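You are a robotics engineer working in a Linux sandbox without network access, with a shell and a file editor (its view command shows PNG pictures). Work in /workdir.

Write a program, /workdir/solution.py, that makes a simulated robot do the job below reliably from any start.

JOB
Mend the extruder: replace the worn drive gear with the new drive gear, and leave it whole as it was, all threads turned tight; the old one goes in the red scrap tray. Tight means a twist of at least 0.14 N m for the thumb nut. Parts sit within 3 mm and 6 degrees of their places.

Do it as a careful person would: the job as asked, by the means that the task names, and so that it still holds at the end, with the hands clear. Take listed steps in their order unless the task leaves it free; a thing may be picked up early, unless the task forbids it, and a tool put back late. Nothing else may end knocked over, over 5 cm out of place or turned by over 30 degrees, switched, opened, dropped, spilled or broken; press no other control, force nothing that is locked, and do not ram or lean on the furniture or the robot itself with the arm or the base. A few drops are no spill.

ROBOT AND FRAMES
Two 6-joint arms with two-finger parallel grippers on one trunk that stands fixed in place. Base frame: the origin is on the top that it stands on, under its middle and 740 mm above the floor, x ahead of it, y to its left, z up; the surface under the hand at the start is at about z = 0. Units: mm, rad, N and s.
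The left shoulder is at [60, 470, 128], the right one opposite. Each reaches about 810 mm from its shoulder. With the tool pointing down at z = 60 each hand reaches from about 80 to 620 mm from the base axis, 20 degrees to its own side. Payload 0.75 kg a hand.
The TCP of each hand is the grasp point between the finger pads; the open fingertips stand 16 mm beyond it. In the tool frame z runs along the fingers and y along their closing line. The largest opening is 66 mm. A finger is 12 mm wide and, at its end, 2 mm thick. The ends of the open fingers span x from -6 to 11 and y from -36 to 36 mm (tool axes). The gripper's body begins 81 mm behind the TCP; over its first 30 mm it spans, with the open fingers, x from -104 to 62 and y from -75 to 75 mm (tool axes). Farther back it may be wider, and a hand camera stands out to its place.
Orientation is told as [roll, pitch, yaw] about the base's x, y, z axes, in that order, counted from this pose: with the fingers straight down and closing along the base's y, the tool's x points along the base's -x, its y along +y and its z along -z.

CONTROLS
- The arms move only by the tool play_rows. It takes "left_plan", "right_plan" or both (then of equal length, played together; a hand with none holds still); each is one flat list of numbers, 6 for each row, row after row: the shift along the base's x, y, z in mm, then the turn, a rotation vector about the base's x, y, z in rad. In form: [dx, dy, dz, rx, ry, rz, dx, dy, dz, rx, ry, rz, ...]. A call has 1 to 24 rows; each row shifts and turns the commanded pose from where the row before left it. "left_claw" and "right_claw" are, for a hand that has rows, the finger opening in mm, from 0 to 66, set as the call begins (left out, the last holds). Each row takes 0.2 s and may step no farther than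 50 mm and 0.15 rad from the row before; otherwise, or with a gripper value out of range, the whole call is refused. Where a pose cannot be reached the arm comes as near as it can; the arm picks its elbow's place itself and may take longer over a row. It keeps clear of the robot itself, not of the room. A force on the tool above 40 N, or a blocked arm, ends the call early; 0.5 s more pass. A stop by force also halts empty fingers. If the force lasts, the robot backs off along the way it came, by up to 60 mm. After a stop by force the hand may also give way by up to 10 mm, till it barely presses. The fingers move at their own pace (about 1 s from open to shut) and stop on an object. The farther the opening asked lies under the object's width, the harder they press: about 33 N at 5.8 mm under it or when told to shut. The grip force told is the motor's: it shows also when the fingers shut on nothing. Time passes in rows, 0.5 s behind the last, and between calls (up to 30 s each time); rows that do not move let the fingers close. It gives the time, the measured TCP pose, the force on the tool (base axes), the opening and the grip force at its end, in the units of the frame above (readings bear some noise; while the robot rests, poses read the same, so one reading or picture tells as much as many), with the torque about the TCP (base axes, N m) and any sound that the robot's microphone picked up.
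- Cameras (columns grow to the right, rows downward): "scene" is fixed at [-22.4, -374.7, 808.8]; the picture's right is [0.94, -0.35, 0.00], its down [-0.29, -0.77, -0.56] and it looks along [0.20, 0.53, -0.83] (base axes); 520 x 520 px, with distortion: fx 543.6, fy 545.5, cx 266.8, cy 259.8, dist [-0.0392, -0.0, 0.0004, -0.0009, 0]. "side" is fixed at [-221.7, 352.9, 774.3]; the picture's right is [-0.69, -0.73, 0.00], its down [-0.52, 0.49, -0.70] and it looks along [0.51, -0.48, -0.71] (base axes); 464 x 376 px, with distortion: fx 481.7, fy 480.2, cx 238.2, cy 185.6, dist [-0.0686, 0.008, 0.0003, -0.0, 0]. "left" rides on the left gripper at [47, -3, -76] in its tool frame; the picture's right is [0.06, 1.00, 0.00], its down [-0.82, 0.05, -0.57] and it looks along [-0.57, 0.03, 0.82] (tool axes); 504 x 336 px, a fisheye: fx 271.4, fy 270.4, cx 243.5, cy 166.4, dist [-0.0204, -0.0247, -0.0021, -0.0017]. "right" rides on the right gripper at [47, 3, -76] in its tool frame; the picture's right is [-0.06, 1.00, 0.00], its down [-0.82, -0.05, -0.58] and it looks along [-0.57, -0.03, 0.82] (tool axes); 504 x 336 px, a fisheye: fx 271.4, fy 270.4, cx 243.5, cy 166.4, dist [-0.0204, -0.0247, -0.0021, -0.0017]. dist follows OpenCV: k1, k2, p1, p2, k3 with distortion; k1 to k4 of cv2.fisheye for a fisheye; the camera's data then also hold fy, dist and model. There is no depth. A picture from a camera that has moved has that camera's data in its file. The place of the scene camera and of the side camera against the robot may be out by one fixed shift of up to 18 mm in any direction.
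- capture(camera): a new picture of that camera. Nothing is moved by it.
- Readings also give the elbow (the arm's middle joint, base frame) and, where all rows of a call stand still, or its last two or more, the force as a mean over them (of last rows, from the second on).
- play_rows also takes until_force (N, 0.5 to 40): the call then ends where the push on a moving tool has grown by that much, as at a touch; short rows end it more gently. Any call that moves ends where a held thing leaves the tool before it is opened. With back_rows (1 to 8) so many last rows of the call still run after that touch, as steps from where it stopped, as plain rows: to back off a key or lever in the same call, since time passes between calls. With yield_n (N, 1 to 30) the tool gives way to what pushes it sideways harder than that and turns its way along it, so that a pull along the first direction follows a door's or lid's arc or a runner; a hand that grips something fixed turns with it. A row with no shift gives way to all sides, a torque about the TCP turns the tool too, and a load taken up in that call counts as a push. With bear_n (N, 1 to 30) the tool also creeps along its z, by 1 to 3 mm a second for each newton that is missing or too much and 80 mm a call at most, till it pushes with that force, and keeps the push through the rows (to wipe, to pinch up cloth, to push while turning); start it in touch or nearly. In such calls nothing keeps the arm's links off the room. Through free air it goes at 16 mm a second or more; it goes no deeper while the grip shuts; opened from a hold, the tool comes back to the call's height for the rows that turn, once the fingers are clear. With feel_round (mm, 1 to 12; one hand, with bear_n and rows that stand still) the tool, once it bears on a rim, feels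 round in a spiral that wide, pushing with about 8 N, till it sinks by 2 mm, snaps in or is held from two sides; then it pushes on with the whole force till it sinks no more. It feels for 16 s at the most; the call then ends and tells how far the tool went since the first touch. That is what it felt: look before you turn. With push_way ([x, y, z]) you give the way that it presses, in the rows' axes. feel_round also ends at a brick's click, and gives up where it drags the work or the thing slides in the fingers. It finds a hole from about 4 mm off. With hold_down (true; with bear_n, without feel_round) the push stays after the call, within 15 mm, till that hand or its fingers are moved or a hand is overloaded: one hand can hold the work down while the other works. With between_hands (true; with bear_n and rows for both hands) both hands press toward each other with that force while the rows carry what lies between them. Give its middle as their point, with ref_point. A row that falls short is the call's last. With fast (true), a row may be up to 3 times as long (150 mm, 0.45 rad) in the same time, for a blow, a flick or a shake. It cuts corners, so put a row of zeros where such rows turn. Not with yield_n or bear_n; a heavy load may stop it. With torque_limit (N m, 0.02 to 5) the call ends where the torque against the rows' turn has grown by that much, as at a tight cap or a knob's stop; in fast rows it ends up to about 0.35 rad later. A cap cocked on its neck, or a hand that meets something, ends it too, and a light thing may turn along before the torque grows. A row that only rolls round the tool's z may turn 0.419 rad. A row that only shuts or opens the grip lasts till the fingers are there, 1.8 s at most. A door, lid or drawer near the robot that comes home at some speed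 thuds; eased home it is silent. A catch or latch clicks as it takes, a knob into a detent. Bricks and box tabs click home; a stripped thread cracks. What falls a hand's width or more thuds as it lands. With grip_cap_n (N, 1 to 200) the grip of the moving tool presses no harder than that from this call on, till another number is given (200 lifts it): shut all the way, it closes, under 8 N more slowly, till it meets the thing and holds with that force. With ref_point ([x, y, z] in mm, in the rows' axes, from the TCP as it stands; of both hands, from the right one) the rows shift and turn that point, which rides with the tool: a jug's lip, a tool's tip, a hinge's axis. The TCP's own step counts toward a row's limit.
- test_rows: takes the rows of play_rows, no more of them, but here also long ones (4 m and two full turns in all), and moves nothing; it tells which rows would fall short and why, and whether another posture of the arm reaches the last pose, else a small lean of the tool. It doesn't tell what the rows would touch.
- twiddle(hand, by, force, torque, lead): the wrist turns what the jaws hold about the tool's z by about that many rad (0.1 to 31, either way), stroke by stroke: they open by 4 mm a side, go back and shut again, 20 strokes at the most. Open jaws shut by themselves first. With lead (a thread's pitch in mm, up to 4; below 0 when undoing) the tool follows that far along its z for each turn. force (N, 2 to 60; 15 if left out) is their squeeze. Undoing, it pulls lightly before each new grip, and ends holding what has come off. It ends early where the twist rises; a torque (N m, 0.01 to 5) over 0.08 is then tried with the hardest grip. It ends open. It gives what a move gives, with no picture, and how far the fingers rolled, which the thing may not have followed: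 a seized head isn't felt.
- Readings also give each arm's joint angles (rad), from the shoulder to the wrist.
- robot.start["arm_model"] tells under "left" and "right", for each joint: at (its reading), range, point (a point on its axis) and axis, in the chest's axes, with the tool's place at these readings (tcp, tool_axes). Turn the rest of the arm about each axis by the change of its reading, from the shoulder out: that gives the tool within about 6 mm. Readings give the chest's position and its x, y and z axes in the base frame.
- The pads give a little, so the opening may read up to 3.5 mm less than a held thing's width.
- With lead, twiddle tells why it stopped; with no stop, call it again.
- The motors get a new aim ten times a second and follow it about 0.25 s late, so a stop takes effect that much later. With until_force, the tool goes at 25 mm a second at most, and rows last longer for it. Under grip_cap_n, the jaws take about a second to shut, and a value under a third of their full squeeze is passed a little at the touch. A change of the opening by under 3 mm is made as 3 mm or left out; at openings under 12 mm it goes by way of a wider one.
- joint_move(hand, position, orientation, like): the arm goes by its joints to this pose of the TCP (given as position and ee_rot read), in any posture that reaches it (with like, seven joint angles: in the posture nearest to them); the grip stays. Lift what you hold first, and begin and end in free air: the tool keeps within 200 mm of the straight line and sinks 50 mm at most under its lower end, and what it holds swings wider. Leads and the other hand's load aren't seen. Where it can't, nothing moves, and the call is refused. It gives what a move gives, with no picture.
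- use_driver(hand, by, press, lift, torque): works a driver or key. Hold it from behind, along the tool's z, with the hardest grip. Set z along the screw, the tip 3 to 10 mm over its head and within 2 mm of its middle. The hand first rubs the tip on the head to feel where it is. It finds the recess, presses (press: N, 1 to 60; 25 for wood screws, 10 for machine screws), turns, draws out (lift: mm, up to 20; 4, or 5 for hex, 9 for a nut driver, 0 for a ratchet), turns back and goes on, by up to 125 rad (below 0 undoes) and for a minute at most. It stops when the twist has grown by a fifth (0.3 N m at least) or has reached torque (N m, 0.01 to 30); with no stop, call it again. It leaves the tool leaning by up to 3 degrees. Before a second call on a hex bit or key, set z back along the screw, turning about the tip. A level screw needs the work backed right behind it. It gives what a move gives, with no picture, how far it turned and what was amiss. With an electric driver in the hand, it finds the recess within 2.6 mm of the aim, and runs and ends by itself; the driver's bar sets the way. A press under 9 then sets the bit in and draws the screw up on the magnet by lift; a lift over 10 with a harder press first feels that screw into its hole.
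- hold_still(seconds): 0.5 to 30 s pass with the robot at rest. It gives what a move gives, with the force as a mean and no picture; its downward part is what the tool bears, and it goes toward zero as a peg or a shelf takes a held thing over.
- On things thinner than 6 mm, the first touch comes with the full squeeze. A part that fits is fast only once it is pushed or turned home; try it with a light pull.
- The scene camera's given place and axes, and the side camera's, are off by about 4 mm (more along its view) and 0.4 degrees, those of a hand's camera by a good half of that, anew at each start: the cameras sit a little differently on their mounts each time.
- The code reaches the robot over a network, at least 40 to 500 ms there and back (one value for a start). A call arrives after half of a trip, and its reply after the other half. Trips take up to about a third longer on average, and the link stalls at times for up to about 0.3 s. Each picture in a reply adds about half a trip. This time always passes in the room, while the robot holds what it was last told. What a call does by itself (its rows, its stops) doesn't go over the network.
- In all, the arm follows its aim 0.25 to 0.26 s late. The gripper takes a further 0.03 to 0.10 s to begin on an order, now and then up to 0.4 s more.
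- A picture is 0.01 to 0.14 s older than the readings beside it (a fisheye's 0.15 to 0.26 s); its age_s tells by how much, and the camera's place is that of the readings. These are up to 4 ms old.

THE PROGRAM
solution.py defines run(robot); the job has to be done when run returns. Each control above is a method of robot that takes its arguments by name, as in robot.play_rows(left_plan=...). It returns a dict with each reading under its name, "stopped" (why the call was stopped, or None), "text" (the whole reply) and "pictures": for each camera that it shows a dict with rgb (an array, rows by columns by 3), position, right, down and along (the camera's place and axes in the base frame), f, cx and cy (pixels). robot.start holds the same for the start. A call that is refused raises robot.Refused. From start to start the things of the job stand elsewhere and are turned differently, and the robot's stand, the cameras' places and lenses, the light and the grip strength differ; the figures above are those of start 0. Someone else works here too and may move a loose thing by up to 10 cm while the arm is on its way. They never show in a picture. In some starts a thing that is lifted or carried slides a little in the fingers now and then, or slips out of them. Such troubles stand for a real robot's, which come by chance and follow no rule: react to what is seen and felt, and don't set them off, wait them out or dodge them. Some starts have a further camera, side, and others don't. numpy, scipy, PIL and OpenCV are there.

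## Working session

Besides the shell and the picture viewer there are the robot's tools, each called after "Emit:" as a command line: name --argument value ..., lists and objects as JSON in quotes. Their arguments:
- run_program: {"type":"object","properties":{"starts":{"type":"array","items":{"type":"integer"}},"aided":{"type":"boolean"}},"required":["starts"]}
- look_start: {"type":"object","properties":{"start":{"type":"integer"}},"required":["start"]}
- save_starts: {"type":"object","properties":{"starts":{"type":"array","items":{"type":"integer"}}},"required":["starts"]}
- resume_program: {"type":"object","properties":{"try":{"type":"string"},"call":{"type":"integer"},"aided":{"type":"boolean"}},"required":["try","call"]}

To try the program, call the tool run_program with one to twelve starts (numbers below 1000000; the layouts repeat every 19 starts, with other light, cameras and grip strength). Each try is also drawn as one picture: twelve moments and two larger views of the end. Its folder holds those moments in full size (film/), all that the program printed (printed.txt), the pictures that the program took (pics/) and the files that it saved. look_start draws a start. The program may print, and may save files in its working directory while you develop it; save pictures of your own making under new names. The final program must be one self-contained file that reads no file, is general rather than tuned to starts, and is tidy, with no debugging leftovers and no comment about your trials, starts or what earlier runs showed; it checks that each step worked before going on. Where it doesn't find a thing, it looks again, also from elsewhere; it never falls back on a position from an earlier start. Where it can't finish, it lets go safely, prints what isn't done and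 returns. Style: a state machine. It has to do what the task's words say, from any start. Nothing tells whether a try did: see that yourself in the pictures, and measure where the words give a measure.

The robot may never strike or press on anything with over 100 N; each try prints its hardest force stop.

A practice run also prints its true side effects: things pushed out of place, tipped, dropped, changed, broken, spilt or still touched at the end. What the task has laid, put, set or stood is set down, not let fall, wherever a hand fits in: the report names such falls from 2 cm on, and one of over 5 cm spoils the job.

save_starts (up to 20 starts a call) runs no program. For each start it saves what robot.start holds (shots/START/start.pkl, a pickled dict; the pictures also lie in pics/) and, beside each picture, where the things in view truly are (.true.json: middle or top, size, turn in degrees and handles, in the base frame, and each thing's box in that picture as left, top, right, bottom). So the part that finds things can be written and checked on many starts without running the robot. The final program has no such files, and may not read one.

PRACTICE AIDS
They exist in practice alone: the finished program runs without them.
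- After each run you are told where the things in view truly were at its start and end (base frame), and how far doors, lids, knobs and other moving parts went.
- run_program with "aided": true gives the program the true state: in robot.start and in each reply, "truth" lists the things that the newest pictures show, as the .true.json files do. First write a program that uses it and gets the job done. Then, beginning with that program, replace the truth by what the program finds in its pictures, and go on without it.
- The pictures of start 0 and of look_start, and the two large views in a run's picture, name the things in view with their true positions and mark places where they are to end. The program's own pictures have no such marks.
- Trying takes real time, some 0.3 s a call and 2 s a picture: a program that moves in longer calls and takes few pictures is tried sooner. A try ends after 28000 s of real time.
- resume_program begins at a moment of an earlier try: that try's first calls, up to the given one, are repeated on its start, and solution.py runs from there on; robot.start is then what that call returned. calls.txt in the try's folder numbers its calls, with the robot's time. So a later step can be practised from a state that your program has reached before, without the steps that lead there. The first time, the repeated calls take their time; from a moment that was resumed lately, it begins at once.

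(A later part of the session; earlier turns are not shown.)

View /tmp/v.png

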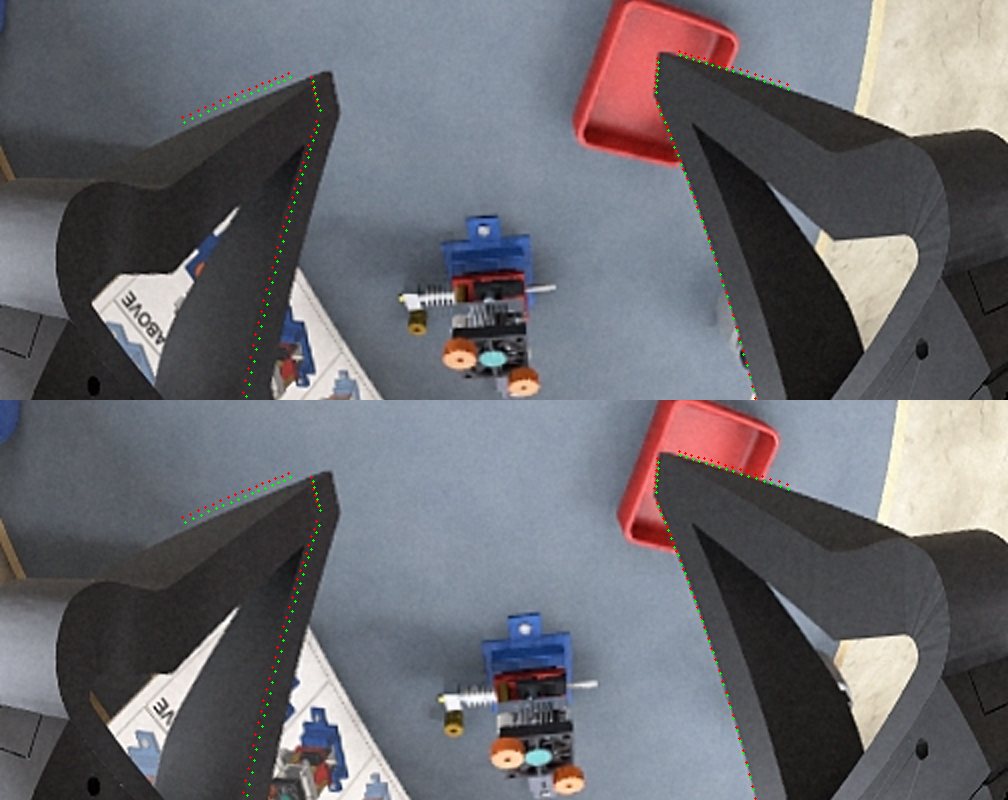

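```bash
cd /workdir; ls; ls dev src; wc -l src/*.py; cat src/p00_head.py src/p10_view.py
```

```text
dev
pics
runs
shots
solution.py
src
start0
dev:
build.sh
cam.py
crops.py
ed.py
exp2.py
exp_base.py
fitfinger.py
fitmodel.py
joint.py
kin.py
lg.sh
lib.py
mont.py
moved.py
off.py
pics.py
resume.sh
show.py
states.sh
t_mount.py
t_spot.py
t_spot2.py
t_survey.py
views.py
x_drop.py
x_flip.py
z_dev.py

src:
p00_head.py
p10_view.py
p20_things.py
p30_arm.py
p40_bench.py
p50_job.py
    75 src/p00_head.py
   419 src/p10_view.py
    82 src/p20_things.py
   347 src/p30_arm.py
   343 src/p40_bench.py
   759 src/p50_job.py
  2025 total
from collections import namedtuple
from functools import cache

import numpy as np
import cv2
from scipy import ndimage
from scipy.spatial import ConvexHull
from scipy.spatial.transform import Rotation

DEG = np.pi / 180
UP = np.array([0.0, 0.0, 1.0])
TOOL_DOWN = np.diag([-1.0, 1.0, -1.0])


# ---------------------------------------------------------------- poses

def turn(vector):
    return Rotation.from_rotvec(np.asarray(vector, float)).as_matrix()


def turn_of(matrix):
    return Rotation.from_matrix(matrix).as_rotvec()


def pose(position=(0, 0, 0), rotation=None):
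    T = np.eye(4)
    T[:3, 3] = position
    if rotation is not None:
        T[:3, :3] = rotation
    return T


def inverse(T):
    return pose(-T[:3, :3].T @ T[:3, 3], T[:3, :3].T)


def place(T, points):
    return np.asarray(points, float) @ T[:3, :3].T + T[:3, 3]


def nearest_rotation(matrix):
    u, _, v = np.linalg.svd(matrix)
    return u @ v


def unit(v):
    v = np.asarray(v, float)
    return v / (np.linalg.norm(v, axis=-1, keepdims=True) + 1e-12)


def yaw_turn(angle):
    return turn([0, 0, angle])


def down(position, yaw):
    """A tool pose with the fingers straight down."""
    return pose(position, yaw_turn(yaw) @ TOOL_DOWN)


def raised(T, height):
    return pose((0, 0, height)) @ T


def wrap(angle, period=2 * np.pi):
    return (angle + period / 2) % period - period / 2


def difference(A, B):
    """The shift and the turn, in the parent's axes, that take pose B to pose A."""
    return np.r_[A[:3, 3] - B[:3, 3], turn_of(A[:3, :3] @ B[:3, :3].T)]


def moved(T, step):
    return pose(T[:3, 3] + step[:3], turn(step[3:]) @ T[:3, :3])


# ---------------------------------------------------------------- pictures

def ramp(value, low, high):
    return np.clip((value - low) / (high - low), 0, 1)


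class View:
    """One picture with its lens; `told` is the camera's pose as the robot gives it."""

    def __init__(self, picture):
        self.rgb = np.asarray(picture["rgb"], np.float32)
        self.height, self.width = self.rgb.shape[:2]
        self.focal = np.array([picture["f"], picture.get("fy", picture["f"])], float)
        self.centre = np.array([picture["cx"], picture["cy"]], float)
        self.dist = np.asarray(picture.get("dist", np.zeros(5)), float)
        self.fisheye = picture.get("model") == "fisheye"
        axes = np.c_[picture["right"], picture["down"], picture["along"]]
        self.told = pose(picture["position"], nearest_rotation(axes))
        self.smooth = cv2.GaussianBlur(self.rgb, (0, 0), 0.6)
        rows, columns = np.mgrid[:self.height, :self.width]
        self.hidden = self.fisheye & (np.hypot(columns - self.centre[0], rows - self.centre[1]) > 0.98 * self.focal[0])
        self.masked = np.zeros((self.height, self.width), np.float32)
        self.colours = self.colour_maps()

    def project(self, X):
        X = np.atleast_2d(X)
        k = self.dist
        if self.fisheye:
            r = np.hypot(X[:, 0], X[:, 1]) + 1e-12
            angle = np.minimum(np.arctan2(r, X[:, 2]), 1.3)
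            a2 = angle * angle
            flat = X[:, :2] * (angle * (1 + a2 * (k[0] + a2 * (k[1] + a2 * (k[2] + a2 * k[3])))) / r)[:, None]
        else:
            x, y = (X[:, :2] / np.maximum(X[:, 2:], 1e-6)).T
            r2 = np.minimum(x * x + y * y, 1.5)
            s = 1 + r2 * (k[0] + r2 * (k[1] + r2 * k[4]))
            flat = np.c_[x * s + 2 * k[2] * x * y + k[3] * (r2 + 2 * x * x),
                         y * s + k[2] * (r2 + 2 * y * y) + 2 * k[3] * x * y]
        return flat * self.focal + self.centre

    def rays(self, pixels):
        flat = (np.atleast_2d(np.asarray(pixels, float)) - self.centre) / self.focal
        k = self.dist
        if self.fisheye:
            r = np.linalg.norm(flat, axis=1) + 1e-12
            angle = r.copy()
            for _ in range(8):
                a2 = np.minimum(angle * angle, 1.7)
                angle = r / (1 + a2 * (k[0] + a2 * (k[1] + a2 * (k[2] + a2 * k[3]))))
            return np.c_[flat * (np.sin(angle) / r)[:, None], np.cos(angle)]
        plain = cv2.undistortPoints(flat[:, None], np.eye(3), k)[:, 0]
        return unit(np.c_[plain, np.ones(len(plain))])

    def sample(self, image, pixels):
        """Bilinear samples of an image at an (n, m, 2) array of pixels."""
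        at = np.asarray(pixels, np.float32)
        return cv2.remap(image, at[..., 0], at[..., 1], cv2.INTER_LINEAR, borderMode=cv2.BORDER_REPLICATE)

    def shows(self, pixels, margin=3):
        u, v = np.round(pixels).astype(int).T
        inside = (u >= margin) & (v >= margin) & (u < self.width - margin) & (v < self.height - margin)
        return inside & ~self.hidden[np.clip(v, 0, self.height - 1), np.clip(u, 0, self.width - 1)]

    def colour_maps(self):
        """How much each pixel looks like each material, from 0 to 1."""
        log = np.log(self.smooth + 10)
        red, green, blue = log[..., 0], log[..., 1], log[..., 2]
        light = np.log(self.smooth.max(axis=2) + 10)
        mat = (blue - red > -0.08) & (blue - red < 0.55) & (light > np.percentile(light, 35))
        self.mat = np.median(log[mat] if mat.sum() > 500 else log.reshape(-1, 3), axis=0)
        rg, bg = red - green, blue - green
        bright, glare = light - self.mat.max(), ramp(self.smooth[..., 0], 243, 253)
        return {
            "blue": ramp(blue - red - (self.mat[2] - self.mat[0]), 0.2, 0.55) * ramp(bg, 0.15, 0.3),
            "red": ramp(rg, 0.3, 0.6) * ramp(bg, -0.45, -0.25),
            "orange": np.maximum(ramp(rg, 0.1, 0.25) * ramp(-bg, 0.15, 0.35), glare * ramp(red - blue, 0.15, 0.33)),
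            "gold": ramp(-bg, 0.15, 0.45) * ramp(-rg, -0.55, -0.35),
            "teal": ramp(-rg, 0.3, 0.55) * ramp(-bg, -0.25, -0.1),
            "black": 1.5 * ramp(-bright, -0.2, 1.2),
            "hole": -bright,
            "white": 1.2 * ramp(bright, -0.4, 0.6) * ramp(-np.abs(red - blue), -0.5, -0.3),
        }

    def mask(self, points, margin):
        """Keeps the convex outline of these points, in the camera's frame, out of top views."""
        outline = cv2.convexHull(self.project(points).astype(np.int32))
        cv2.fillConvexPoly(self.masked, outline, 1.0)
        cv2.polylines(self.masked, [outline], True, 1.0, 2 * margin + 1)

    def bare(self):
        """1 where the picture shows the plain mat, else 0."""
        log = np.log(cv2.GaussianBlur(self.rgb, (0, 0), 1.0) + 10) - self.mat
        light = log.mean(axis=2)
        tint = np.linalg.norm(log - light[..., None], axis=2)
        edge = np.hypot(*[np.abs(cv2.Sobel(log, -1, i, 1 - i)).max(axis=2) for i in (0, 1)]) / 8
        return ((light > -0.7) & (light < 0.45) & (tint < 0.12) & (edge < 0.025)).astype(np.float32)


class TopView:
    """A picture laid flat on a level plane over the bench."""

    CELL = 2.0
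    GRID = np.stack(np.meshgrid(np.arange(-80, 560, CELL), np.arange(-460, 460, CELL), indexing="ij"), axis=-1)

    def __init__(self, view, camera, height):
        points = np.dstack([self.GRID, np.full(self.GRID.shape[:2], height)]).reshape(-1, 3)
        local = place(inverse(camera), points)
        pixels = view.project(local)
        inside = (view.shows(pixels) & (unit(local)[:, 2] > 0.5)).reshape(self.GRID.shape[:2])
        self.view, self.pixels = view, pixels.reshape(self.GRID.shape)
        self.steepness = ((camera[2, 3] - height) / np.linalg.norm(local, axis=1)).reshape(inside.shape)
        self.seen = inside & (self.steepness > 0.42) & (view.sample(view.masked, self.pixels) == 0)

    def of(self, image):
        return self.view.sample(image, self.pixels) * self.seen

    @classmethod
    def cells(cls, points):
        index = np.round((np.asarray(points)[..., :2] - cls.GRID[0, 0]) / cls.CELL).astype(int)
        return tuple(np.moveaxis(np.clip(index, 0, np.array(cls.GRID.shape[:2]) - 1), -1, 0))

    @classmethod
    def round(cls, point, radius):
        return np.linalg.norm(cls.GRID - point[:2], axis=2) < radius

    @classmethod
    def mean(cls, image, radius, inner=-1):
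        """The mean over a disc, or a ring, round each cell."""
        span = np.arange(-np.ceil(radius / cls.CELL), np.ceil(radius / cls.CELL) + 1) * cls.CELL
        distance = np.hypot(*np.meshgrid(span, span))
        kernel = ((distance <= radius) & (distance > inner)).astype(np.float32)
        return cv2.filter2D(image.astype(np.float32), -1, kernel / kernel.sum())

    @classmethod
    def peaks(cls, image, least, count):
        image = cv2.GaussianBlur(image.astype(np.float32), (0, 0), 1.0)
        found = np.argwhere((image == ndimage.maximum_filter(image, 9)) & (image > least))
        return [cls.GRID[i, j] for i, j in sorted(found, key=lambda cell: -image[cell[0], cell[1]])[:count]]


# ---------------------------------------------------------------- shapes

class Shape:
    """A rigid thing made of boxes (material, x0, x1, y0, y1, z0, z1), upright rods
    (material, x, y, radius, z0, z1) and round marks on level faces (material, x, y, radius, z).
    Solids of the material "cover" only hide what lies behind them."""

    def __init__(self, boxes=(), rods=(), marks=(), spacing=1.2):
        self.boxes, self.rods, self.marks, self.spacing = list(boxes), list(rods), list(marks), spacing
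        self.materials = [solid[0] for solid in self.boxes + self.rods + self.marks]
        self.box_array = np.array([b[1:] for b in self.boxes], float).reshape(-1, 3, 2)
        self.rod_array = np.array([r[1:] for r in self.rods], float).reshape(-1, 5)
        self.fixed_edges = None

    def __add__(self, other):
        return Shape(self.boxes + other.boxes, self.rods + other.rods, self.marks + other.marks, self.spacing)

    def shifted(self, x, y, z):
        return Shape([(m, a + x, b + x, c + y, d + y, e + z, f + z) for m, a, b, c, d, e, f in self.boxes],
                     [(m, a + x, b + y, r, e + z, f + z) for m, a, b, r, e, f in self.rods],
                     [(m, a + x, b + y, r, e + z) for m, a, b, r, e in self.marks], self.spacing)

    def line(self, a, b):
        a, b = np.asarray(a, float), np.asarray(b, float)
        count = max(1, int(np.linalg.norm(b - a) / self.spacing))
        points = a + (b - a) * ((np.arange(count) + 0.5) / count)[:, None]
        return np.c_[points, np.tile(unit(b - a), (count, 1))]

    def circle(self, x, y, radius, z):
        angle = np.linspace(0, 2 * np.pi, max(16, int(2 * np.pi * radius / self.spacing)), endpoint=False)
        c, s, one = np.cos(angle), np.sin(angle), np.ones_like(angle)
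        return np.c_[x + radius * c, y + radius * s, z * one, -s, c, 0 * one]

    def edges(self, eye):
        """Points and tangents, as rows of six, along every edge and outline seen from `eye`."""
        if self.fixed_edges is None:
            found = [self.circle(*mark[1:]) for mark in self.marks]
            for box, limits in zip(self.boxes, self.box_array):
                for axis in range(3 if box[0] != "cover" else 0):
                    for i in (0, 1):
                        for j in (0, 1):
                            ends = np.zeros((2, 3))
                            ends[:, axis] = limits[axis]
                            ends[:, (axis + 1) % 3] = limits[(axis + 1) % 3, i]
                            ends[:, (axis + 2) % 3] = limits[(axis + 2) % 3, j]
                            found.append(self.line(*ends))
            for material, x, y, radius, low, high in self.rods:
                if material != "cover":
                    found += [self.circle(x, y, radius, low), self.circle(x, y, radius, high)]
            self.fixed_edges = found
        found = list(self.fixed_edges)
        for material, x, y, radius, low, high in self.rods:
            distance = np.hypot(eye[0] - x, eye[1] - y)
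            if material != "cover" and distance > radius * 1.2:
                for sign in (-1, 1):
                    angle = np.arctan2(eye[1] - y, eye[0] - x) + sign * np.arccos(radius / distance)
                    u, v = x + radius * np.cos(angle), y + radius * np.sin(angle)
                    found.append(self.line((u, v, low), (u, v, high)))
        return np.vstack(found)

    def distance(self, points):
        """How far the nearest of the points lies outside the shape; below 0 if inside."""
        gaps = [np.abs(points[:, None] - self.box_array.mean(axis=2)) - np.ptp(self.box_array, axis=2) / 2]
        for _, x, y, radius, low, high in self.rods:
            across = np.hypot(points[:, 0] - x, points[:, 1] - y) - radius
            along = np.abs(points[:, 2] - (low + high) / 2) - (high - low) / 2
            gaps.append(np.c_[across, along, np.minimum(across, 0)][:, None])
        gaps = np.concatenate(gaps, axis=1)
        return (np.linalg.norm(np.maximum(gaps, 0), axis=2) + np.minimum(gaps.max(axis=2), 0)).min()

    def cast(self, eye, rays):
        """For each ray: the distance to the first hit, the solid (-1 for none) and its face."""
        count = len(rays)
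        safe = np.where(np.abs(rays) < 1e-9, 1e-9, rays)
        reach, faces = [np.full((count, 1), 1e8)], [np.zeros((count, 1), int)]
        if self.boxes:
            t = (self.box_array[None] - eye[None, None, :, None]) / safe[:, None, :, None]
            enter, leave = np.minimum(t[..., 0], t[..., 1]), np.maximum(t[..., 0], t[..., 1]).min(axis=2)
            first = enter.max(axis=2)
            reach.append(np.where((first < leave) & (first > 0), first, 1e9))
            faces.append(enter.argmax(axis=2))
        if self.rods:
            x, y, radius, low, high = self.rod_array.T
            dx, dy = eye[0] - x, eye[1] - y
            a = safe[:, :1] ** 2 + safe[:, 1:2] ** 2
            b = safe[:, :1] * dx + safe[:, 1:2] * dy
            root = b * b - a * (dx * dx + dy * dy - radius ** 2)
            half = np.sqrt(np.maximum(root, 0))
            t0, t1 = (low - eye[2]) / safe[:, 2:], (high - eye[2]) / safe[:, 2:]
            wall, cap = (-b - half) / a, np.minimum(t0, t1)
            first, leave = np.maximum(wall, cap), np.minimum((-b + half) / a, np.maximum(t0, t1))
            reach.append(np.where((root > 0) & (first < leave) & (first > 0), first, 1e9))
            faces.append(np.where(cap > wall, 2, 3))
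        reach, faces = np.hstack(reach), np.hstack(faces)
        column, rows = reach.argmin(axis=1), np.arange(count)
        distance, face, solid = reach[rows, column], faces[rows, column], column - 1
        hit = eye + rays * distance[:, None]
        for i, (_, x, y, radius, z) in enumerate(self.marks):
            on = (np.abs(hit[:, 2] - z) < 0.05) & (np.hypot(hit[:, 0] - x, hit[:, 1] - y) < radius)
            solid[on] = len(self.boxes) + len(self.rods) + i
        return distance, solid, face


class Hull:
    """A convex body that hides what lies behind it."""

    def __init__(self, corners):
        self.planes = ConvexHull(corners).equations

    def cast(self, eye, rays):
        slope = rays @ self.planes[:, :3].T
        t = -(self.planes[:, :3] @ eye + self.planes[:, 3]) / np.where(np.abs(slope) < 1e-9, 1e-9, slope)
        enter, leave = np.where(slope < 0, t, 0).max(axis=1), np.where(slope >= 0, t, 1e9).min(axis=1)
        return (np.where(enter < leave, enter, 1e9),)


class Outline:
    """The edges of a shape that a camera should see, with the materials on their two sides."""

    def __init__(self, view, shape, seen, covers=()):
        back = inverse(seen)
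        eye = back[:3, 3]
        edges = shape.edges(eye)
        pixels, normals = pixel_normals(view, seen, edges)
        keep = view.shows(pixels) & (place(seen, edges[:, :3])[:, 2] > 10)
        edges, pixels, normals = edges[keep], pixels[keep], normals[keep]
        own = np.linalg.norm(edges[:, :3] - eye, axis=1)
        keep = shape.cast(eye, unit(edges[:, :3] - eye))[0] > own - 0.4
        edges, pixels, normals, own = edges[keep], pixels[keep], normals[keep], own[keep]
        names = np.array(shape.materials + ["ground"])
        sides, keep = [], np.ones(len(edges), bool)
        for offset in (-0.4, 0.4, -2.4, 2.4):
            rays = view.rays(pixels + offset * normals)
            distance, solid, face = shape.cast(eye, rays @ back[:3, :3].T)
            sides.append((names[solid], face, distance))
            for cover, where in covers:
                local = inverse(where)
                wide = view.rays(pixels + 1.5 * offset * normals) @ local[:3, :3].T
                keep &= cover.cast(local[:3, 3], wide)[0] > own + 1

        def alike(a, b):
            return (a[0] == b[0]) & (a[1] == b[1])

        keep &= ~alike(sides[0], sides[1])
        for material, _, distance in sides:
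            keep &= ~((material == "cover") & (distance < own + 3))
        self.edges = edges[keep]
        self.before, self.after = sides[0][0][keep], sides[1][0][keep]
        clear = (alike(sides[0], sides[2]) & alike(sides[1], sides[3]))[keep]
        self.weights = np.where(clear, 1.0, 0.3) * np.where(self.before == self.after, 0.5, 1.0)


def pixel_normals(view, seen, edges):
    pixels = view.project(place(seen, edges[:, :3]))
    along = unit(view.project(place(seen, edges[:, :3] + 0.05 * edges[:, 3:])) - pixels)
    return pixels, np.c_[-along[:, 1], along[:, 0]]


def edge_strength(view, outline, pixels, normals, offsets):
    """How well the picture shows the expected edge at each offset along each normal."""
    at = pixels[:, None] + normals[:, None] * offsets[None, :, None]
    across, along = normals[:, None], np.c_[normals[:, 1], -normals[:, 0]][:, None]
    step = sum(view.sample(view.smooth, at + 0.7 * across + k * along)
               - view.sample(view.smooth, at - 0.7 * across + k * along) for k in (-1, 0, 1)) / 3
    size = np.linalg.norm(step, axis=2)
    level = np.linalg.norm(view.sample(view.smooth, at), axis=2)
    agreement, known = np.full_like(size, -1), np.zeros(len(pixels), bool)
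    for material, colour in view.colours.items():
        sign = (outline.after == material).astype(float) - (outline.before == material)
        rows = sign != 0
        if rows.any():
            change = (view.sample(colour, at[rows] + 2 * across[rows])
                      - view.sample(colour, at[rows] - 2 * across[rows]))
            agreement[rows] = np.maximum(agreement[rows], sign[rows, None] * change)
            known |= rows
    fitting = np.where(known[:, None], 0.1 + 0.9 * ramp(agreement, -0.1, 0.4), 0.6)
    return size, fitting * size / (size + 5 + 0.04 * level)


def match_edges(view, outline, pixels, normals, radius):
    """The offset along each normal to the most likely edge, and the trust in it from 0 to 1."""
    offsets = np.arange(-np.ceil(radius) - 1, np.ceil(radius) + 1.01, 0.5)
    size, strength = edge_strength(view, outline, pixels, normals, offsets)
    left, middle, right = size[:, :-2], size[:, 1:-1], size[:, 2:]
    score = np.where((middle >= left) & (middle > right), strength[:, 1:-1], 0)
    best = (score * np.exp(-0.5 * (offsets[1:-1] / (0.7 * radius)) ** 2)).argmax(axis=1)
    rows = np.arange(len(pixels))
    a, b, c = left[rows, best], middle[rows, best], right[rows, best]
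    finer = np.clip(0.5 * (a - c) / np.minimum(a - 2 * b + c, -1e-6), -0.5, 0.5)
    return offsets[1:-1][best] + 0.5 * finer, score[rows, best]


def pose_slopes(view, seen, points, pixels, normals, pivot):
    """The change of each edge's offset with a shift of the shape and with a turn about the pivot."""
    X = place(seen, points)
    gradient = np.stack([((view.project(X + 0.01 * e) - pixels) * normals).sum(axis=1) / 0.01
                         for e in np.eye(3)], axis=1)
    return np.c_[gradient, np.cross(X - pivot, gradient)]


class Fit:
    """A shape's pose in a camera's frame, how well it is known, and the share of edges that agree."""

    def __init__(self, seen, information, agreement, count):
        self.seen, self.information, self.agreement, self.count = seen, information, agreement, count


def doubt(shift, tilt, axes):
    """Information matrix for deviations (mm, degrees) that are given along the columns of `axes`."""
    sigma = np.r_[np.broadcast_to(shift, 3), np.broadcast_to(tilt, 3) * DEG]
    both = np.kron(np.eye(2), axes)
    return both @ np.diag(sigma ** -2.0) @ both.T


def refine(view, outline, start, expected, prior, radii, pivot=(0, 0, 0)):
    """Pulls an outline onto the picture's edges, held back by the prior round the expected pose."""
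    shift = pose(pivot)
    current, expected = start @ shift, expected @ shift
    information, trust, offset = prior, np.zeros(1), np.zeros(1)
    count = len(outline.edges)
    for radius in radii if count >= 8 else ():
        seen = current @ inverse(shift)
        pixels, normals = pixel_normals(view, seen, outline.edges)
        offset, trust = match_edges(view, outline, pixels, normals, radius)
        slopes = pose_slopes(view, seen, outline.edges[:, :3], pixels, normals, current[:3, 3])
        step = np.zeros(6)
        for scale in (0.6 * radius, 0.35 * radius, 0.25 * radius):
            scale = max(scale, 0.5)
            weight = outline.weights * trust / (1 + ((offset - slopes @ step) / scale) ** 2) ** 2 / (2 * scale) ** 2
            information = slopes.T @ (slopes * weight[:, None])
            step = np.linalg.solve(information + prior,
                                   slopes.T @ (weight * offset) + prior @ difference(expected, current))
        current, offset = moved(current, step), offset - slopes @ step
    agreement = np.average(ramp(trust, 0.1, 0.5) * (np.abs(offset) < 1.0), weights=outline.weights) if count >= 8 else 0.0
    return Fit(current @ inverse(shift), information, agreement, count)


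def best_shifts(view, outline, seen, reach, count):
    """The shifts in the picture, up to `reach` pixels, at which the outline lies best on edges."""
    pixels, normals = pixel_normals(view, seen, outline.edges)
    span = np.arange(-reach, reach + 0.01, 1.0)
    grid = np.stack(np.meshgrid(span, span), axis=-1)
    total = np.zeros(grid.shape[:2])
    stride = max(1, len(pixels) // 250)
    images = dict(view.colours, any=view.smooth)
    for i in range(0, len(pixels), stride):
        at = grid + pixels[i]
        score, known = 0, False
        for sign, material in ((-1, outline.before[i]), (1, outline.after[i])):
            if material in images and outline.before[i] != outline.after[i]:
                score = score + sign * (view.sample(images[material], at + 1.5 * normals[i])
                                        - view.sample(images[material], at - 1.5 * normals[i]))
                known = True
        size = np.linalg.norm(view.sample(view.smooth, at + normals[i]) - view.sample(view.smooth, at - normals[i]), axis=2)
        total += outline.weights[i] * (0.5 * size / (size + 20) + (np.clip(score, -0.3, 0.7) if known else 0))
    total = cv2.GaussianBlur(total, (0, 0), 1.0)
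    peaks = np.argwhere(total == ndimage.maximum_filter(total, 5))
    peaks = sorted(peaks, key=lambda p: -total[p[0], p[1]])[:count]
    return [grid[r, c] for r, c in peaks]


def fit_shape(view, shape, expected, prior, reach=0, covers=(), pivot=(0, 0, 0)):
    """Finds a shape near its expected pose in the camera's frame, searching `reach` pixels round;
    a wide search also tries it turned a little."""
    starts, middle = [], place(expected, pivot)
    for spin in (0, -8, 8) if reach > 20 else (0,):
        start = expected @ pose(rotation=yaw_turn(spin * DEG))
        outline = Outline(view, shape, start, covers)
        shifts = best_shifts(view, outline, start, reach, 2) if reach and len(outline.edges) >= 8 else [0]
        starts += [pose(view.rays(view.project(middle) + shift)[0] * np.linalg.norm(middle) - middle) @ start
                   for shift in shifts]
    fits = []
    for start in starts:
        rough = refine(view, Outline(view, shape, start, covers) if reach else outline,
                       start, expected, prior, (6, 5, 4, 3) if reach > 8 else (4, 3), pivot)
        fits.append(refine(view, Outline(view, shape, rough.seen, covers),
                           rough.seen, expected, prior, (3, 2, 2), pivot))
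    return max(fits, key=lambda fit: fit.agreement)
```

```bash
cd /workdir; cat src/p20_things.py src/p30_arm.py
```

```text
# ---------------------------------------------------------------- the things of the job

STUDS = ((20.0, -20.0), (-20.0, 20.0))
STUD_TIP, SHAFT_TIP, PLATE_TOP = 95.0, 48.0, 30.4
GEAR_TEETH = 26
LEANS = (-38 * DEG, 52 * DEG)
CORNERS = [(x, y) for x in (-20, 20) for y in (-20, 20)]

FRAME = Shape(
    boxes=[("blue", -33.75, 33.75, -39.45, 39.45, 0, 2.9), ("blue", -11.65, 11.65, -61.8, 61.8, 0, 2.9),
           ("blue", -27, 27, -34, -21, 2.9, 18), ("blue", -27, 27, 21, 34, 2.9, 18),
           ("cover", -21, 21, -21, 21, 2.9, 25.2), ("red", -26.8, 26.8, -27, 26.7, 25.2, 30.4),
           ("black", -25.6, 10.8, -25.8, -12.3, 30.4, 38.1), ("cover", 27.5, 72, -17, 1, 19, 36),
           ("cover", -52, -27.5, -11, -5, 25, 31)],
    rods=[("white", 0, y, 4.35, 2.9, 6.4) for y in (-52.2, 52.2)] + [("white", 0, -15.5, 5.85, 38.1, 46.6)]
    + [("gold", x, y, 4.06, 30.4, 52) for x, y in STUDS] + [("white", x, y, 1.7, 52, STUD_TIP - 0.5) for x, y in STUDS])

EXTRUDER_ROOM = Shape(boxes=[("cover", -34, 34, -40, 40, 0, 19), ("cover", -12, 12, -62, 62, 0, 7),
                             ("cover", -31, 31, -31, 31, 0, 101), ("cover", -53, 74, -18, 2, 18, 37)])
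STUD_ROOM = Shape(rods=[("cover", x, y, 5, 30, STUD_TIP) for x, y in STUDS] + [("cover", 0, 0, 2.5, 30, SHAFT_TIP)])
TRAY = Shape(boxes=[("red", -50, 50, y - 3, y + 3, 0, 28) for y in (-37, 37)]
             + [("red", x - 3, x + 3, -40, 40, 0, 28) for x in (-47, 47)])
TRAY_FLOOR = 4.0
ARM_FOOT = Shape(rods=[("cover", 0, 0, 130, -128, 20)])
TRUNK = Shape(rods=[("cover", 0, 0, 46, 0, 100), ("cover", 0, 0, 23, 0, 900)])

SHAPES = {
    "nut": Shape(rods=[("orange", 0, 0, 10.55, 3.3, 14.1), ("orange", 0, 0, 5, 0, 3.3)],
                 marks=[("hole", 0, 0, 2.06, z) for z in (0, 14.1)]),
    "fan": Shape(boxes=[("black", -24.9, 24.9, -24.9, 24.9, 0.2, 11)],
                 marks=[("teal", 0, 0, 9.1, 11)] + [("hole", x, y, 2.56, z) for x, y in CORNERS for z in (0.2, 11)]),
    "spacer": Shape(rods=[("white", 0, 0, 6, 0, 11)], marks=[("hole", 0, 0, 2.34, z) for z in (0, 11)], spacing=0.8),
    "sink": Shape(boxes=[("metal", 14, 25.05, -24.9, 24.9, 0, 12), ("metal", -25.05, -14, -24.9, 24.9, 0, 12),
                         ("cover", -14, 14, -24.9, 24.9, 0, 11.9)],
                  marks=[("hole", x, y, 2.56, z) for x, y in CORNERS for z in (0, 12)]),
    "worn": Shape(rods=[("black", 0, 0, 8, 0, 18)], spacing=0.8),
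    "gear": Shape(rods=[("gold", 0, 0, 8, 0, 18)], marks=[("hole", 0, 0, 2.5, z) for z in (0, 18)], spacing=0.8),
}

BLADE = [(-1, -0.1, 15.2), (8.4, -0.1, 15.2), (9, 1.9, 14.9), (-1, 1.9, 14.9), (15.7, 17, -19.2), (-13, 17, -19.2),
         (-24.9, 6.6, -50.5), (19, 5.2, -38), (-25, 28, -50), (20, 27, -42)]
KNUCKLE = [(x, y, z) for y in (7, 28.5) for x, z in ((20, -42), (26, -45.5), (27.5, -52), (25, -60), (20, -70),
                                                     (15, -80), (-25, -80), (-25, -50))]
GRIPPER_BODY = np.array([(x, y, z) for x in np.linspace(-104, 62, 18) for y in np.linspace(-75, 75, 16)
                         for z in (-81, -111, -150) if z == -81 or x in (-104, 62) or abs(y) == 75]
                        + [(x, y, z) for x in (-40, 0, 40) for y in (-40, 0, 40) for z in (-190, -230, -270)])
FINGER_EDGES = [((-0.92, -0.1, 15.12), (8.33, -0.05, 15.19), 6, 0.15, 0.85),
                ((-24.9, 6.59, -50.53), (-0.92, -0.1, 15.12), 30, 0.15, 0.97),
                ((8.99, 1.92, 14.81), (15.69, 16.97, -19.2), 16, 0.08, 0.75)]


def finger_points(points, side, opening):
    return np.array(points, float) * (1, side, 1) + (0, side * opening / 2, 0)


def filled(corners):
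    """Points spread through the convex body that has these corners."""
    corners = np.array(corners, float)
    i, j = np.triu_indices(len(corners), 1)
    return np.vstack([corners] + [corners[i] + share * (corners[j] - corners[i]) for share in (0.12, 0.3, 0.5, 0.7, 0.88)])


@cache
def both_fingers(opening):
    return np.vstack([finger_points(np.vstack([filled(BLADE), KNUCKLE]), side, opening) for side in (1, -1)])


class FingerOutline:
    """The edges of both fingers as the hand's camera sees them, in the tool's frame."""

    def __init__(self, opening):
        found = []
        for side in (1, -1):
            for a, b, count, first, last in FINGER_EDGES:
                a, b = finger_points([a, b], side, opening)
                share = np.linspace(first, last, count)[:, None]
                found.append(np.c_[a + (b - a) * share, np.tile(side * unit(b - a), (count, 1))])
        self.edges = np.vstack(found)
        self.weights = np.ones(len(self.edges))
        self.before, self.after = np.full(len(self.edges), "ground"), np.full(len(self.edges), "black")


# ---------------------------------------------------------------- the arms

class Trouble(Exception):
    """A step did not work out."""


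class Chain:
    """The kinematics of one arm."""

    JOINTS = [0, 1, 3, 4, 5, 6]

    def __init__(self, model, chest):
        self.zero = np.array(model["at"], float)[self.JOINTS]
        self.limits = np.array(model["range"], float)[self.JOINTS]
        self.points = place(chest, np.array(model["point"], float)[self.JOINTS])
        self.axes = unit(np.array(model["axis"], float)[self.JOINTS]) @ chest[:3, :3].T
        self.tool = chest @ pose(model["tcp"], nearest_rotation(np.array(model["tool_axes"], float).T))
        self.shoulder = self.points[1]
        self.spin = np.sign(self.axes[5] @ self.tool[:3, 2])

    def forward(self, angles):
        """The tool's pose and its Jacobian."""
        T, axes, points = np.eye(4), [], []
        turns = turn(self.axes * (angles - self.zero)[:, None])
        for axis, point, rotation in zip(self.axes, self.points, turns):
            axes.append(T[:3, :3] @ axis)
            points.append(place(T, point))
            T = T @ pose(point - rotation @ point, rotation)
        T = T @ self.tool
        return T, np.c_[np.cross(axes, T[:3, 3] - np.array(points)), axes].T

    def solve(self, T, angles):
        """The joint angles for a pose, found from those given; None if it is out of reach."""
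        angles = np.array(angles, float)
        for _ in range(60):
            now, jacobian = self.forward(angles)
            step = np.linalg.lstsq(jacobian, difference(T, now), rcond=None)[0]
            angles += step * min(1.0, 0.3 / max(np.abs(step[:5]).max(), 1e-9))
            angles[:5] = np.clip(angles[:5], self.limits[:5, 0] + 0.02, self.limits[:5, 1] - 0.02)
            if np.abs(step).max() < 1e-6:
                angles[5] = wrap(angles[5])
                return angles
        return None


class Gauge:
    """A Kalman filter for the extruder's place (x, y, yaw) and for each arm's errors:
    six joint offsets, the play in each joint, and a shift."""

    SLOTS = {"left": np.arange(3, 18), "right": np.arange(18, 33)}
    OFFSETS = np.array([1.2, 0.9, 1.2, 2.5, 2.2, 3.0]) * DEG
    PLAY = np.array([3.0, 2.0, 2.0, 3.0, 3.0, 8.0]) * 1e-3

    def __init__(self):
        self.state = np.zeros(33)
        self.spread = np.diag(np.r_[15, 15, 8 * DEG, np.tile(np.r_[self.OFFSETS, self.PLAY, 1.5, 1.5, 1.5], 2)] ** 2)

    def site(self, state=None):
        x, y, yaw = (self.state if state is None else state)[:3]
        return pose((x, y, 0), yaw_turn(yaw))

    def errors(self, side, state=None):
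        own = (self.state if state is None else state)[self.SLOTS[side]]
        return own[:6] + own[6:12], own[12:]

    def joints_moved(self, side, change):
        slots = self.SLOTS[side][6:12]
        kept = np.ones(33)
        kept[slots] = np.exp(-np.abs(change) / 0.02)
        self.state *= kept
        self.spread *= np.outer(kept, kept)
        self.spread[slots, slots] += (1 - kept[slots] ** 2) * self.PLAY ** 2

    def loosen(self, side):
        slots = self.SLOTS[side][12:]
        self.spread[slots, slots] += 0.25 ** 2

    def update(self, slopes, before, after, change):
        """Takes in a measurement that has shifted a predicted quantity and narrowed its covariance."""
        gain = self.spread @ slopes.T @ np.linalg.inv(before)
        self.state += gain @ change
        self.spread -= gain @ (before - after) @ gain.T


class Hand:
    """One arm with its gripper and camera. Poses are true ones: the readings, put right by the gauge."""

    ROLL_LIMIT = 2.75
    POSTURES = np.array([(-3.0, 3.0), (-1.8, 1.2), (0.45, 2.9), (-1.7, 1.7), (0.5, 2.15), (-ROLL_LIMIT, ROLL_LIMIT)])
    SAG = np.array([0, 17, 13, 0, 0, 0]) * 1e-3 / 400
    FRICTION = np.array([5, 0.5, 0, 0.5, 0.7, 4]) * 1e-3
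    LOAD_FRICTION = np.array([0, 10, 11, 0, 0, 0]) * 1e-3 / 400

    def __init__(self, robot, side, gauge):
        self.robot, self.side, self.gauge = robot, side, gauge
        self.sign = 1 if side == "left" else -1
        self.yaw = -self.sign * np.pi / 2
        self.home = down((230, self.sign * 330, 230), self.yaw)
        start = robot.start
        chest = pose(start["chest position"], nearest_rotation(np.array(start["chest axes"], float).T))
        self.chain = Chain(start["arm_model"][side], chest)
        self.angles = np.array(start[side + "_joint angles"], float)[Chain.JOINTS]
        self.note(start)
        self.bias, self.stickiness = np.zeros((2, 6))
        self.unreached, self.fell_short = [], False
        self.restart_from_reading()
        self.told_mount = inverse(self.read_pose) @ View(start["pictures"][side]).told
        self.mount = self.told_mount
        slopes = np.zeros((3, 33))
        slopes[:, Gauge.SLOTS[side][:6]] = self.chain.forward(self.angles)[1][:3]
        before = slopes @ gauge.spread @ slopes.T
        gauge.update(slopes, before, np.linalg.inv(np.linalg.inv(before) + np.eye(3) / 25), np.zeros(3))

    # -- readings

    def note(self, reply):
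        side = self.side
        rotation = Rotation.from_euler("xyz", reply[side + "_ee_rot"]).as_matrix() @ TOOL_DOWN
        self.read_pose = pose(reply[side + "_position"], rotation)
        self.joint_reading = [float(a) for a in reply[side + "_joint angles"]]
        self.opening, self.squeeze = reply[side + "_opening"], reply[side + "_finger_force"]
        self.force, self.moment = np.array(reply[side + "_contact_force"]), np.array(reply[side + "_moment"])
        self.stopped, self.text = reply["stopped"], reply["text"]
        self.take_angles(self.read_pose, np.array(self.joint_reading)[Chain.JOINTS])

    def take_angles(self, read_pose, near):
        angles = self.chain.solve(read_pose, near)
        angles = near if angles is None else angles
        self.gauge.joints_moved(self.side, angles - self.angles)
        self.angles = angles

    def tool(self, state=None):
        offsets, shift = self.gauge.errors(self.side, state)
        return pose(shift) @ self.chain.forward(self.angles + offsets)[0]

    def wrist(self):
        """The last joint's angle, counted about the tool's z."""
        return self.angles[5] * self.chain.spin

    def twist(self):
        """The torque against a forward roll, the wrist's own friction included."""
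        return -self.moment @ self.read_pose[:3, 2]

    def angles_for(self, T):
        offsets, shift = self.gauge.errors(self.side)
        angles = self.chain.solve(pose(-shift) @ T, self.angles)
        if angles is None:
            raise Trouble("a pose is out of the %s arm's reach" % self.side)
        angles -= offsets
        angles[5] = wrap(angles[5])
        return angles

    def reaches(self, *poses):
        """Whether the arm takes these poses clear of its own foot, of its joints' ends and of a straight wrist,
        and has not failed at them before."""
        misses = [difference(T, failed) for T in poses for failed in self.unreached]
        if any(np.linalg.norm(miss[:3]) < 45 and np.linalg.norm(miss[3:]) < 0.2 for miss in misses):
            return False
        if min(ARM_FOOT.distance(place(T, GRIPPER_BODY) - self.chain.shoulder) for T in poses) < 0:
            return False
        try:
            postures = np.array([self.angles_for(T) for T in poses])
        except Trouble:
            return False
        return np.all((postures > self.POSTURES[:, 0]) & (postures < self.POSTURES[:, 1]))

    # -- motion

    def play(self, commands, opening=None, **options):
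        """Sends the commanded poses as rows."""
        self.fell_short = False
        for first in range(0, len(commands), 24):
            rows = []
            for command in commands[first:first + 24]:
                rows += [float(v) for v in difference(command, self.command)]
                self.command = command
            arguments = dict(options, **{self.side + "_plan": rows})
            if opening is not None:
                arguments[self.side + "_claw"] = float(opening)
            self.note(self.robot.play_rows(**arguments))
            self.fell_short |= "out of reach" in self.text
            if self.stopped:
                self.restart_from_reading()
                return

    def restart_from_reading(self):
        """After a stop the robot holds the tool about where it has got to."""
        self.aim = self.angles + self.lead(self.angles, 0)
        self.command, self.in_step = self.chain.forward(self.aim)[0], False

    def get_in_step(self):
        """Pins the robot's command, which rows only change, to a known pose. For free air only."""
        if not self.in_step:
            euler = Rotation.from_matrix(self.command[:3, :3] @ TOOL_DOWN).as_euler("xyz")
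            self.note(self.robot.joint_move(hand=self.side, position=[float(v) for v in self.command[:3, 3]],
                                            orientation=[float(v) for v in euler], like=self.joint_reading))
            self.in_step = True

    def lead(self, angles, way):
        """How far each joint's aim has to lie ahead of it, against weight and friction."""
        lever = self.chain.forward(angles)[1][2]
        friction = np.maximum(self.FRICTION + self.LOAD_FRICTION * np.abs(lever) + self.stickiness, 0)
        return self.SAG * lever + self.bias + way * friction

    def stretch(self, first, last, pace):
        """Commanded poses along a straight, eased line between two sets of joint angles."""
        roll = (last[5] - first[5]) * self.chain.spin
        start = self.chain.forward(first)[0]
        way = difference(self.chain.forward(np.r_[last[:5], first[5]])[0], start)
        rows = max(np.linalg.norm(way[:3]) / pace, (np.linalg.norm(way[3:]) + abs(roll)) / 0.14, 0.1)
        count = int(np.ceil(1.57 * rows))
        shares = (1 - np.cos(np.pi * np.arange(1, count + 1) / count)) / 2
        return [moved(start, way * s) @ pose(rotation=yaw_turn(roll * s)) for s in shares]

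    def move(self, *targets, pace=40, free=True, opening=None):
        """Goes through the targets in straight lines. A free move is one that is to touch nothing;
        what it misses by is learnt from."""
        commands, angles, aim = [], self.angles, self.aim
        for target in targets:
            goal = self.angles_for(target)
            way = np.sign(goal - angles) * (np.abs(goal - angles) > 1e-3)
            taut = angles + self.lead(angles, 0.8 * way)
            if np.any((taut - aim) * way > 6e-3) and np.abs(goal - angles).max() > 0.01:
                commands += self.stretch(aim, taut, 40)
                aim = taut
            commands += self.stretch(aim, goal + self.lead(goal, way), pace)
            angles, aim = goal, goal + self.lead(goal, way)
        self.aim = aim
        self.play(commands, opening)
        if self.stopped:
            raise Trouble("the %s arm was stopped: %s" % (self.side, self.stopped))
        if np.linalg.norm(self.miss(targets[-1]) / (22, 22, 22, 0.15, 0.15, 0.15)) > 1:
            self.unreached.append(targets[-1])
            if self.fell_short:
                self.restart_from_reading()
            raise Trouble("the %s arm did not get where it was sent" % self.side)
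        if free:
            miss = np.clip(angles - self.angles, -0.012, 0.012)
            self.bias += np.array([0.6, 0.6, 0.6, 0.8, 0.8, 0.7]) * miss
            self.stickiness += np.array([0.1, 0.12, 0.12, 0.02, 0.02, 0.05]) * miss * way

    def awkwardness(self, T):
        """How far, in rad, a pose is turned from the hand's usual yaw."""
        return abs(wrap(np.arctan2(-T[0, 1], T[1, 1]) - self.yaw))

    def miss(self, target):
        return difference(target, self.tool())

    def settle(self, target, across=0.7, along=1.2, tries=5):
        """Repeats small moves until the readings agree with the target."""
        for _ in range(tries):
            miss = self.miss(target)
            if np.hypot(*miss[:2]) < across and abs(miss[2]) < along and np.linalg.norm(miss[3:]) < 0.8 * DEG:
                return
            self.move(target, pace=4)
            if np.linalg.norm(self.miss(target)[:3]) > 9:
                raise Trouble("something holds the %s arm back" % self.side)

    def feel(self, target, step, slack, line=UP):
        """Goes to the target along the line in short steps; False as soon as something holds the tool back.
        Friction alone leaves it behind too, so it takes `slack` millimetres together with a force, or more without."""
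        length = self.miss(target)[:3] @ line
        ahead = np.sign(length) * line
        for rest in np.linspace(length, 0, int(np.ceil(abs(length) / step)) + 1)[1:]:
            stage = pose(-rest * line) @ target
            self.move(stage, pace=4, free=False)
            if self.miss(stage)[:3] @ ahead > slack + 3 * (self.force @ ahead > -4):
                return False
        return True

    def seek_hole(self):
        """Bears down lightly and feels round until what the fingers hold sinks."""
        below = self.chain.forward(self.angles_for(raised(self.tool(), -10)))[0]
        way = unit(below[:3, 3] - self.read_pose[:3, 3])
        self.play([self.command] * 2, bear_n=4, feel_round=3, push_way=[float(v) for v in way])
        if not self.stopped:
            self.play([pose(way * depth) @ self.command for depth in (2, 4, 6)], until_force=1)
        self.restart_from_reading()

    def relax(self):
        """Takes the push off whatever the tool touches."""
        first, self.aim = self.aim, self.angles + self.lead(self.angles, 0)
        self.play(self.stretch(first, self.aim, 20))

    def lift(self, height):
        target = raised(self.tool(), height)
        self.move(target, pace=6, free=False)
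        if self.fell_short:
            self.restart_from_reading()
            self.move(target, pace=6, free=False)

    def roll(self, angle, pace=0.4, **options):
        """Turns the last joint alone."""
        count, start = max(1, int(np.ceil(abs(angle) / pace))), self.command
        self.aim = self.aim + np.r_[np.zeros(5), angle * self.chain.spin]
        self.play([start @ pose(rotation=yaw_turn(angle * (i + 1) / count)) for i in range(count)], **options)

    def grip(self, opening):
        self.play([self.command], opening)

    # -- sight

    def look(self):
        """Takes a picture, after a pause because pictures are older than the readings beside them."""
        self.note(self.robot.hold_still(seconds=0.5))
        view = View(self.robot.capture(camera=self.side)["pictures"][self.side])
        self.take_angles(view.told @ inverse(self.told_mount), self.angles)
        for side in (1, -1):
            for corners in (BLADE, KNUCKLE):
                view.mask(place(inverse(self.mount), finger_points(filled(corners), side, self.opening)), 4)
        return view

    def camera(self, state=None):
        return self.tool(state) @ self.mount

    def finger_covers(self):
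        return [(Hull(finger_points(corners, side, self.opening)), inverse(self.mount))
                for side in (1, -1) for corners in (BLADE, KNUCKLE)]

    def find_mount(self):
        """Measures where the camera sits against the fingers."""
        told = inverse(self.told_mount)
        fit = refine(self.look(), FingerOutline(self.opening), told, told, doubt(2, 0.2, np.eye(3)),
                     (16, 12, 8, 5, 3, 2, 2), self.told_mount[:3, 3])
        if fit.agreement > 0.5:
            self.mount = inverse(fit.seen)
        return fit.agreement > 0.5

    def sight_extruder(self, view, shape, covers, reach=8, needed=0.45):
        """Fits the extruder in a view from this hand and, if it agrees, corrects the gauge."""
        gauge, pivot = self.gauge, pose((0, 0, 50))
        gauge.loosen(self.side)

        def seen(state):
            return inverse(self.camera(state)) @ gauge.site(state) @ pivot

        expected, slopes = seen(gauge.state), np.zeros((6, 33))
        for i in np.r_[0:3, Gauge.SLOTS[self.side]]:
            slopes[:, i] = difference(seen(gauge.state + 1e-5 * np.eye(33)[i]), expected) / 1e-5
        before = slopes @ gauge.spread @ slopes.T + np.linalg.inv(doubt(0.15, 0.08, np.eye(3)))
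        fit = fit_shape(view, shape, expected @ inverse(pivot), np.linalg.inv(before), reach, covers, pivot[:3, 3])
        if fit.agreement > needed:
            after = np.linalg.inv(np.linalg.inv(before) + 0.3 * fit.information)
            gauge.update(slopes, before, after, difference(fit.seen @ pivot, expected))
        return fit.agreement if fit.agreement > needed else 0.0
```

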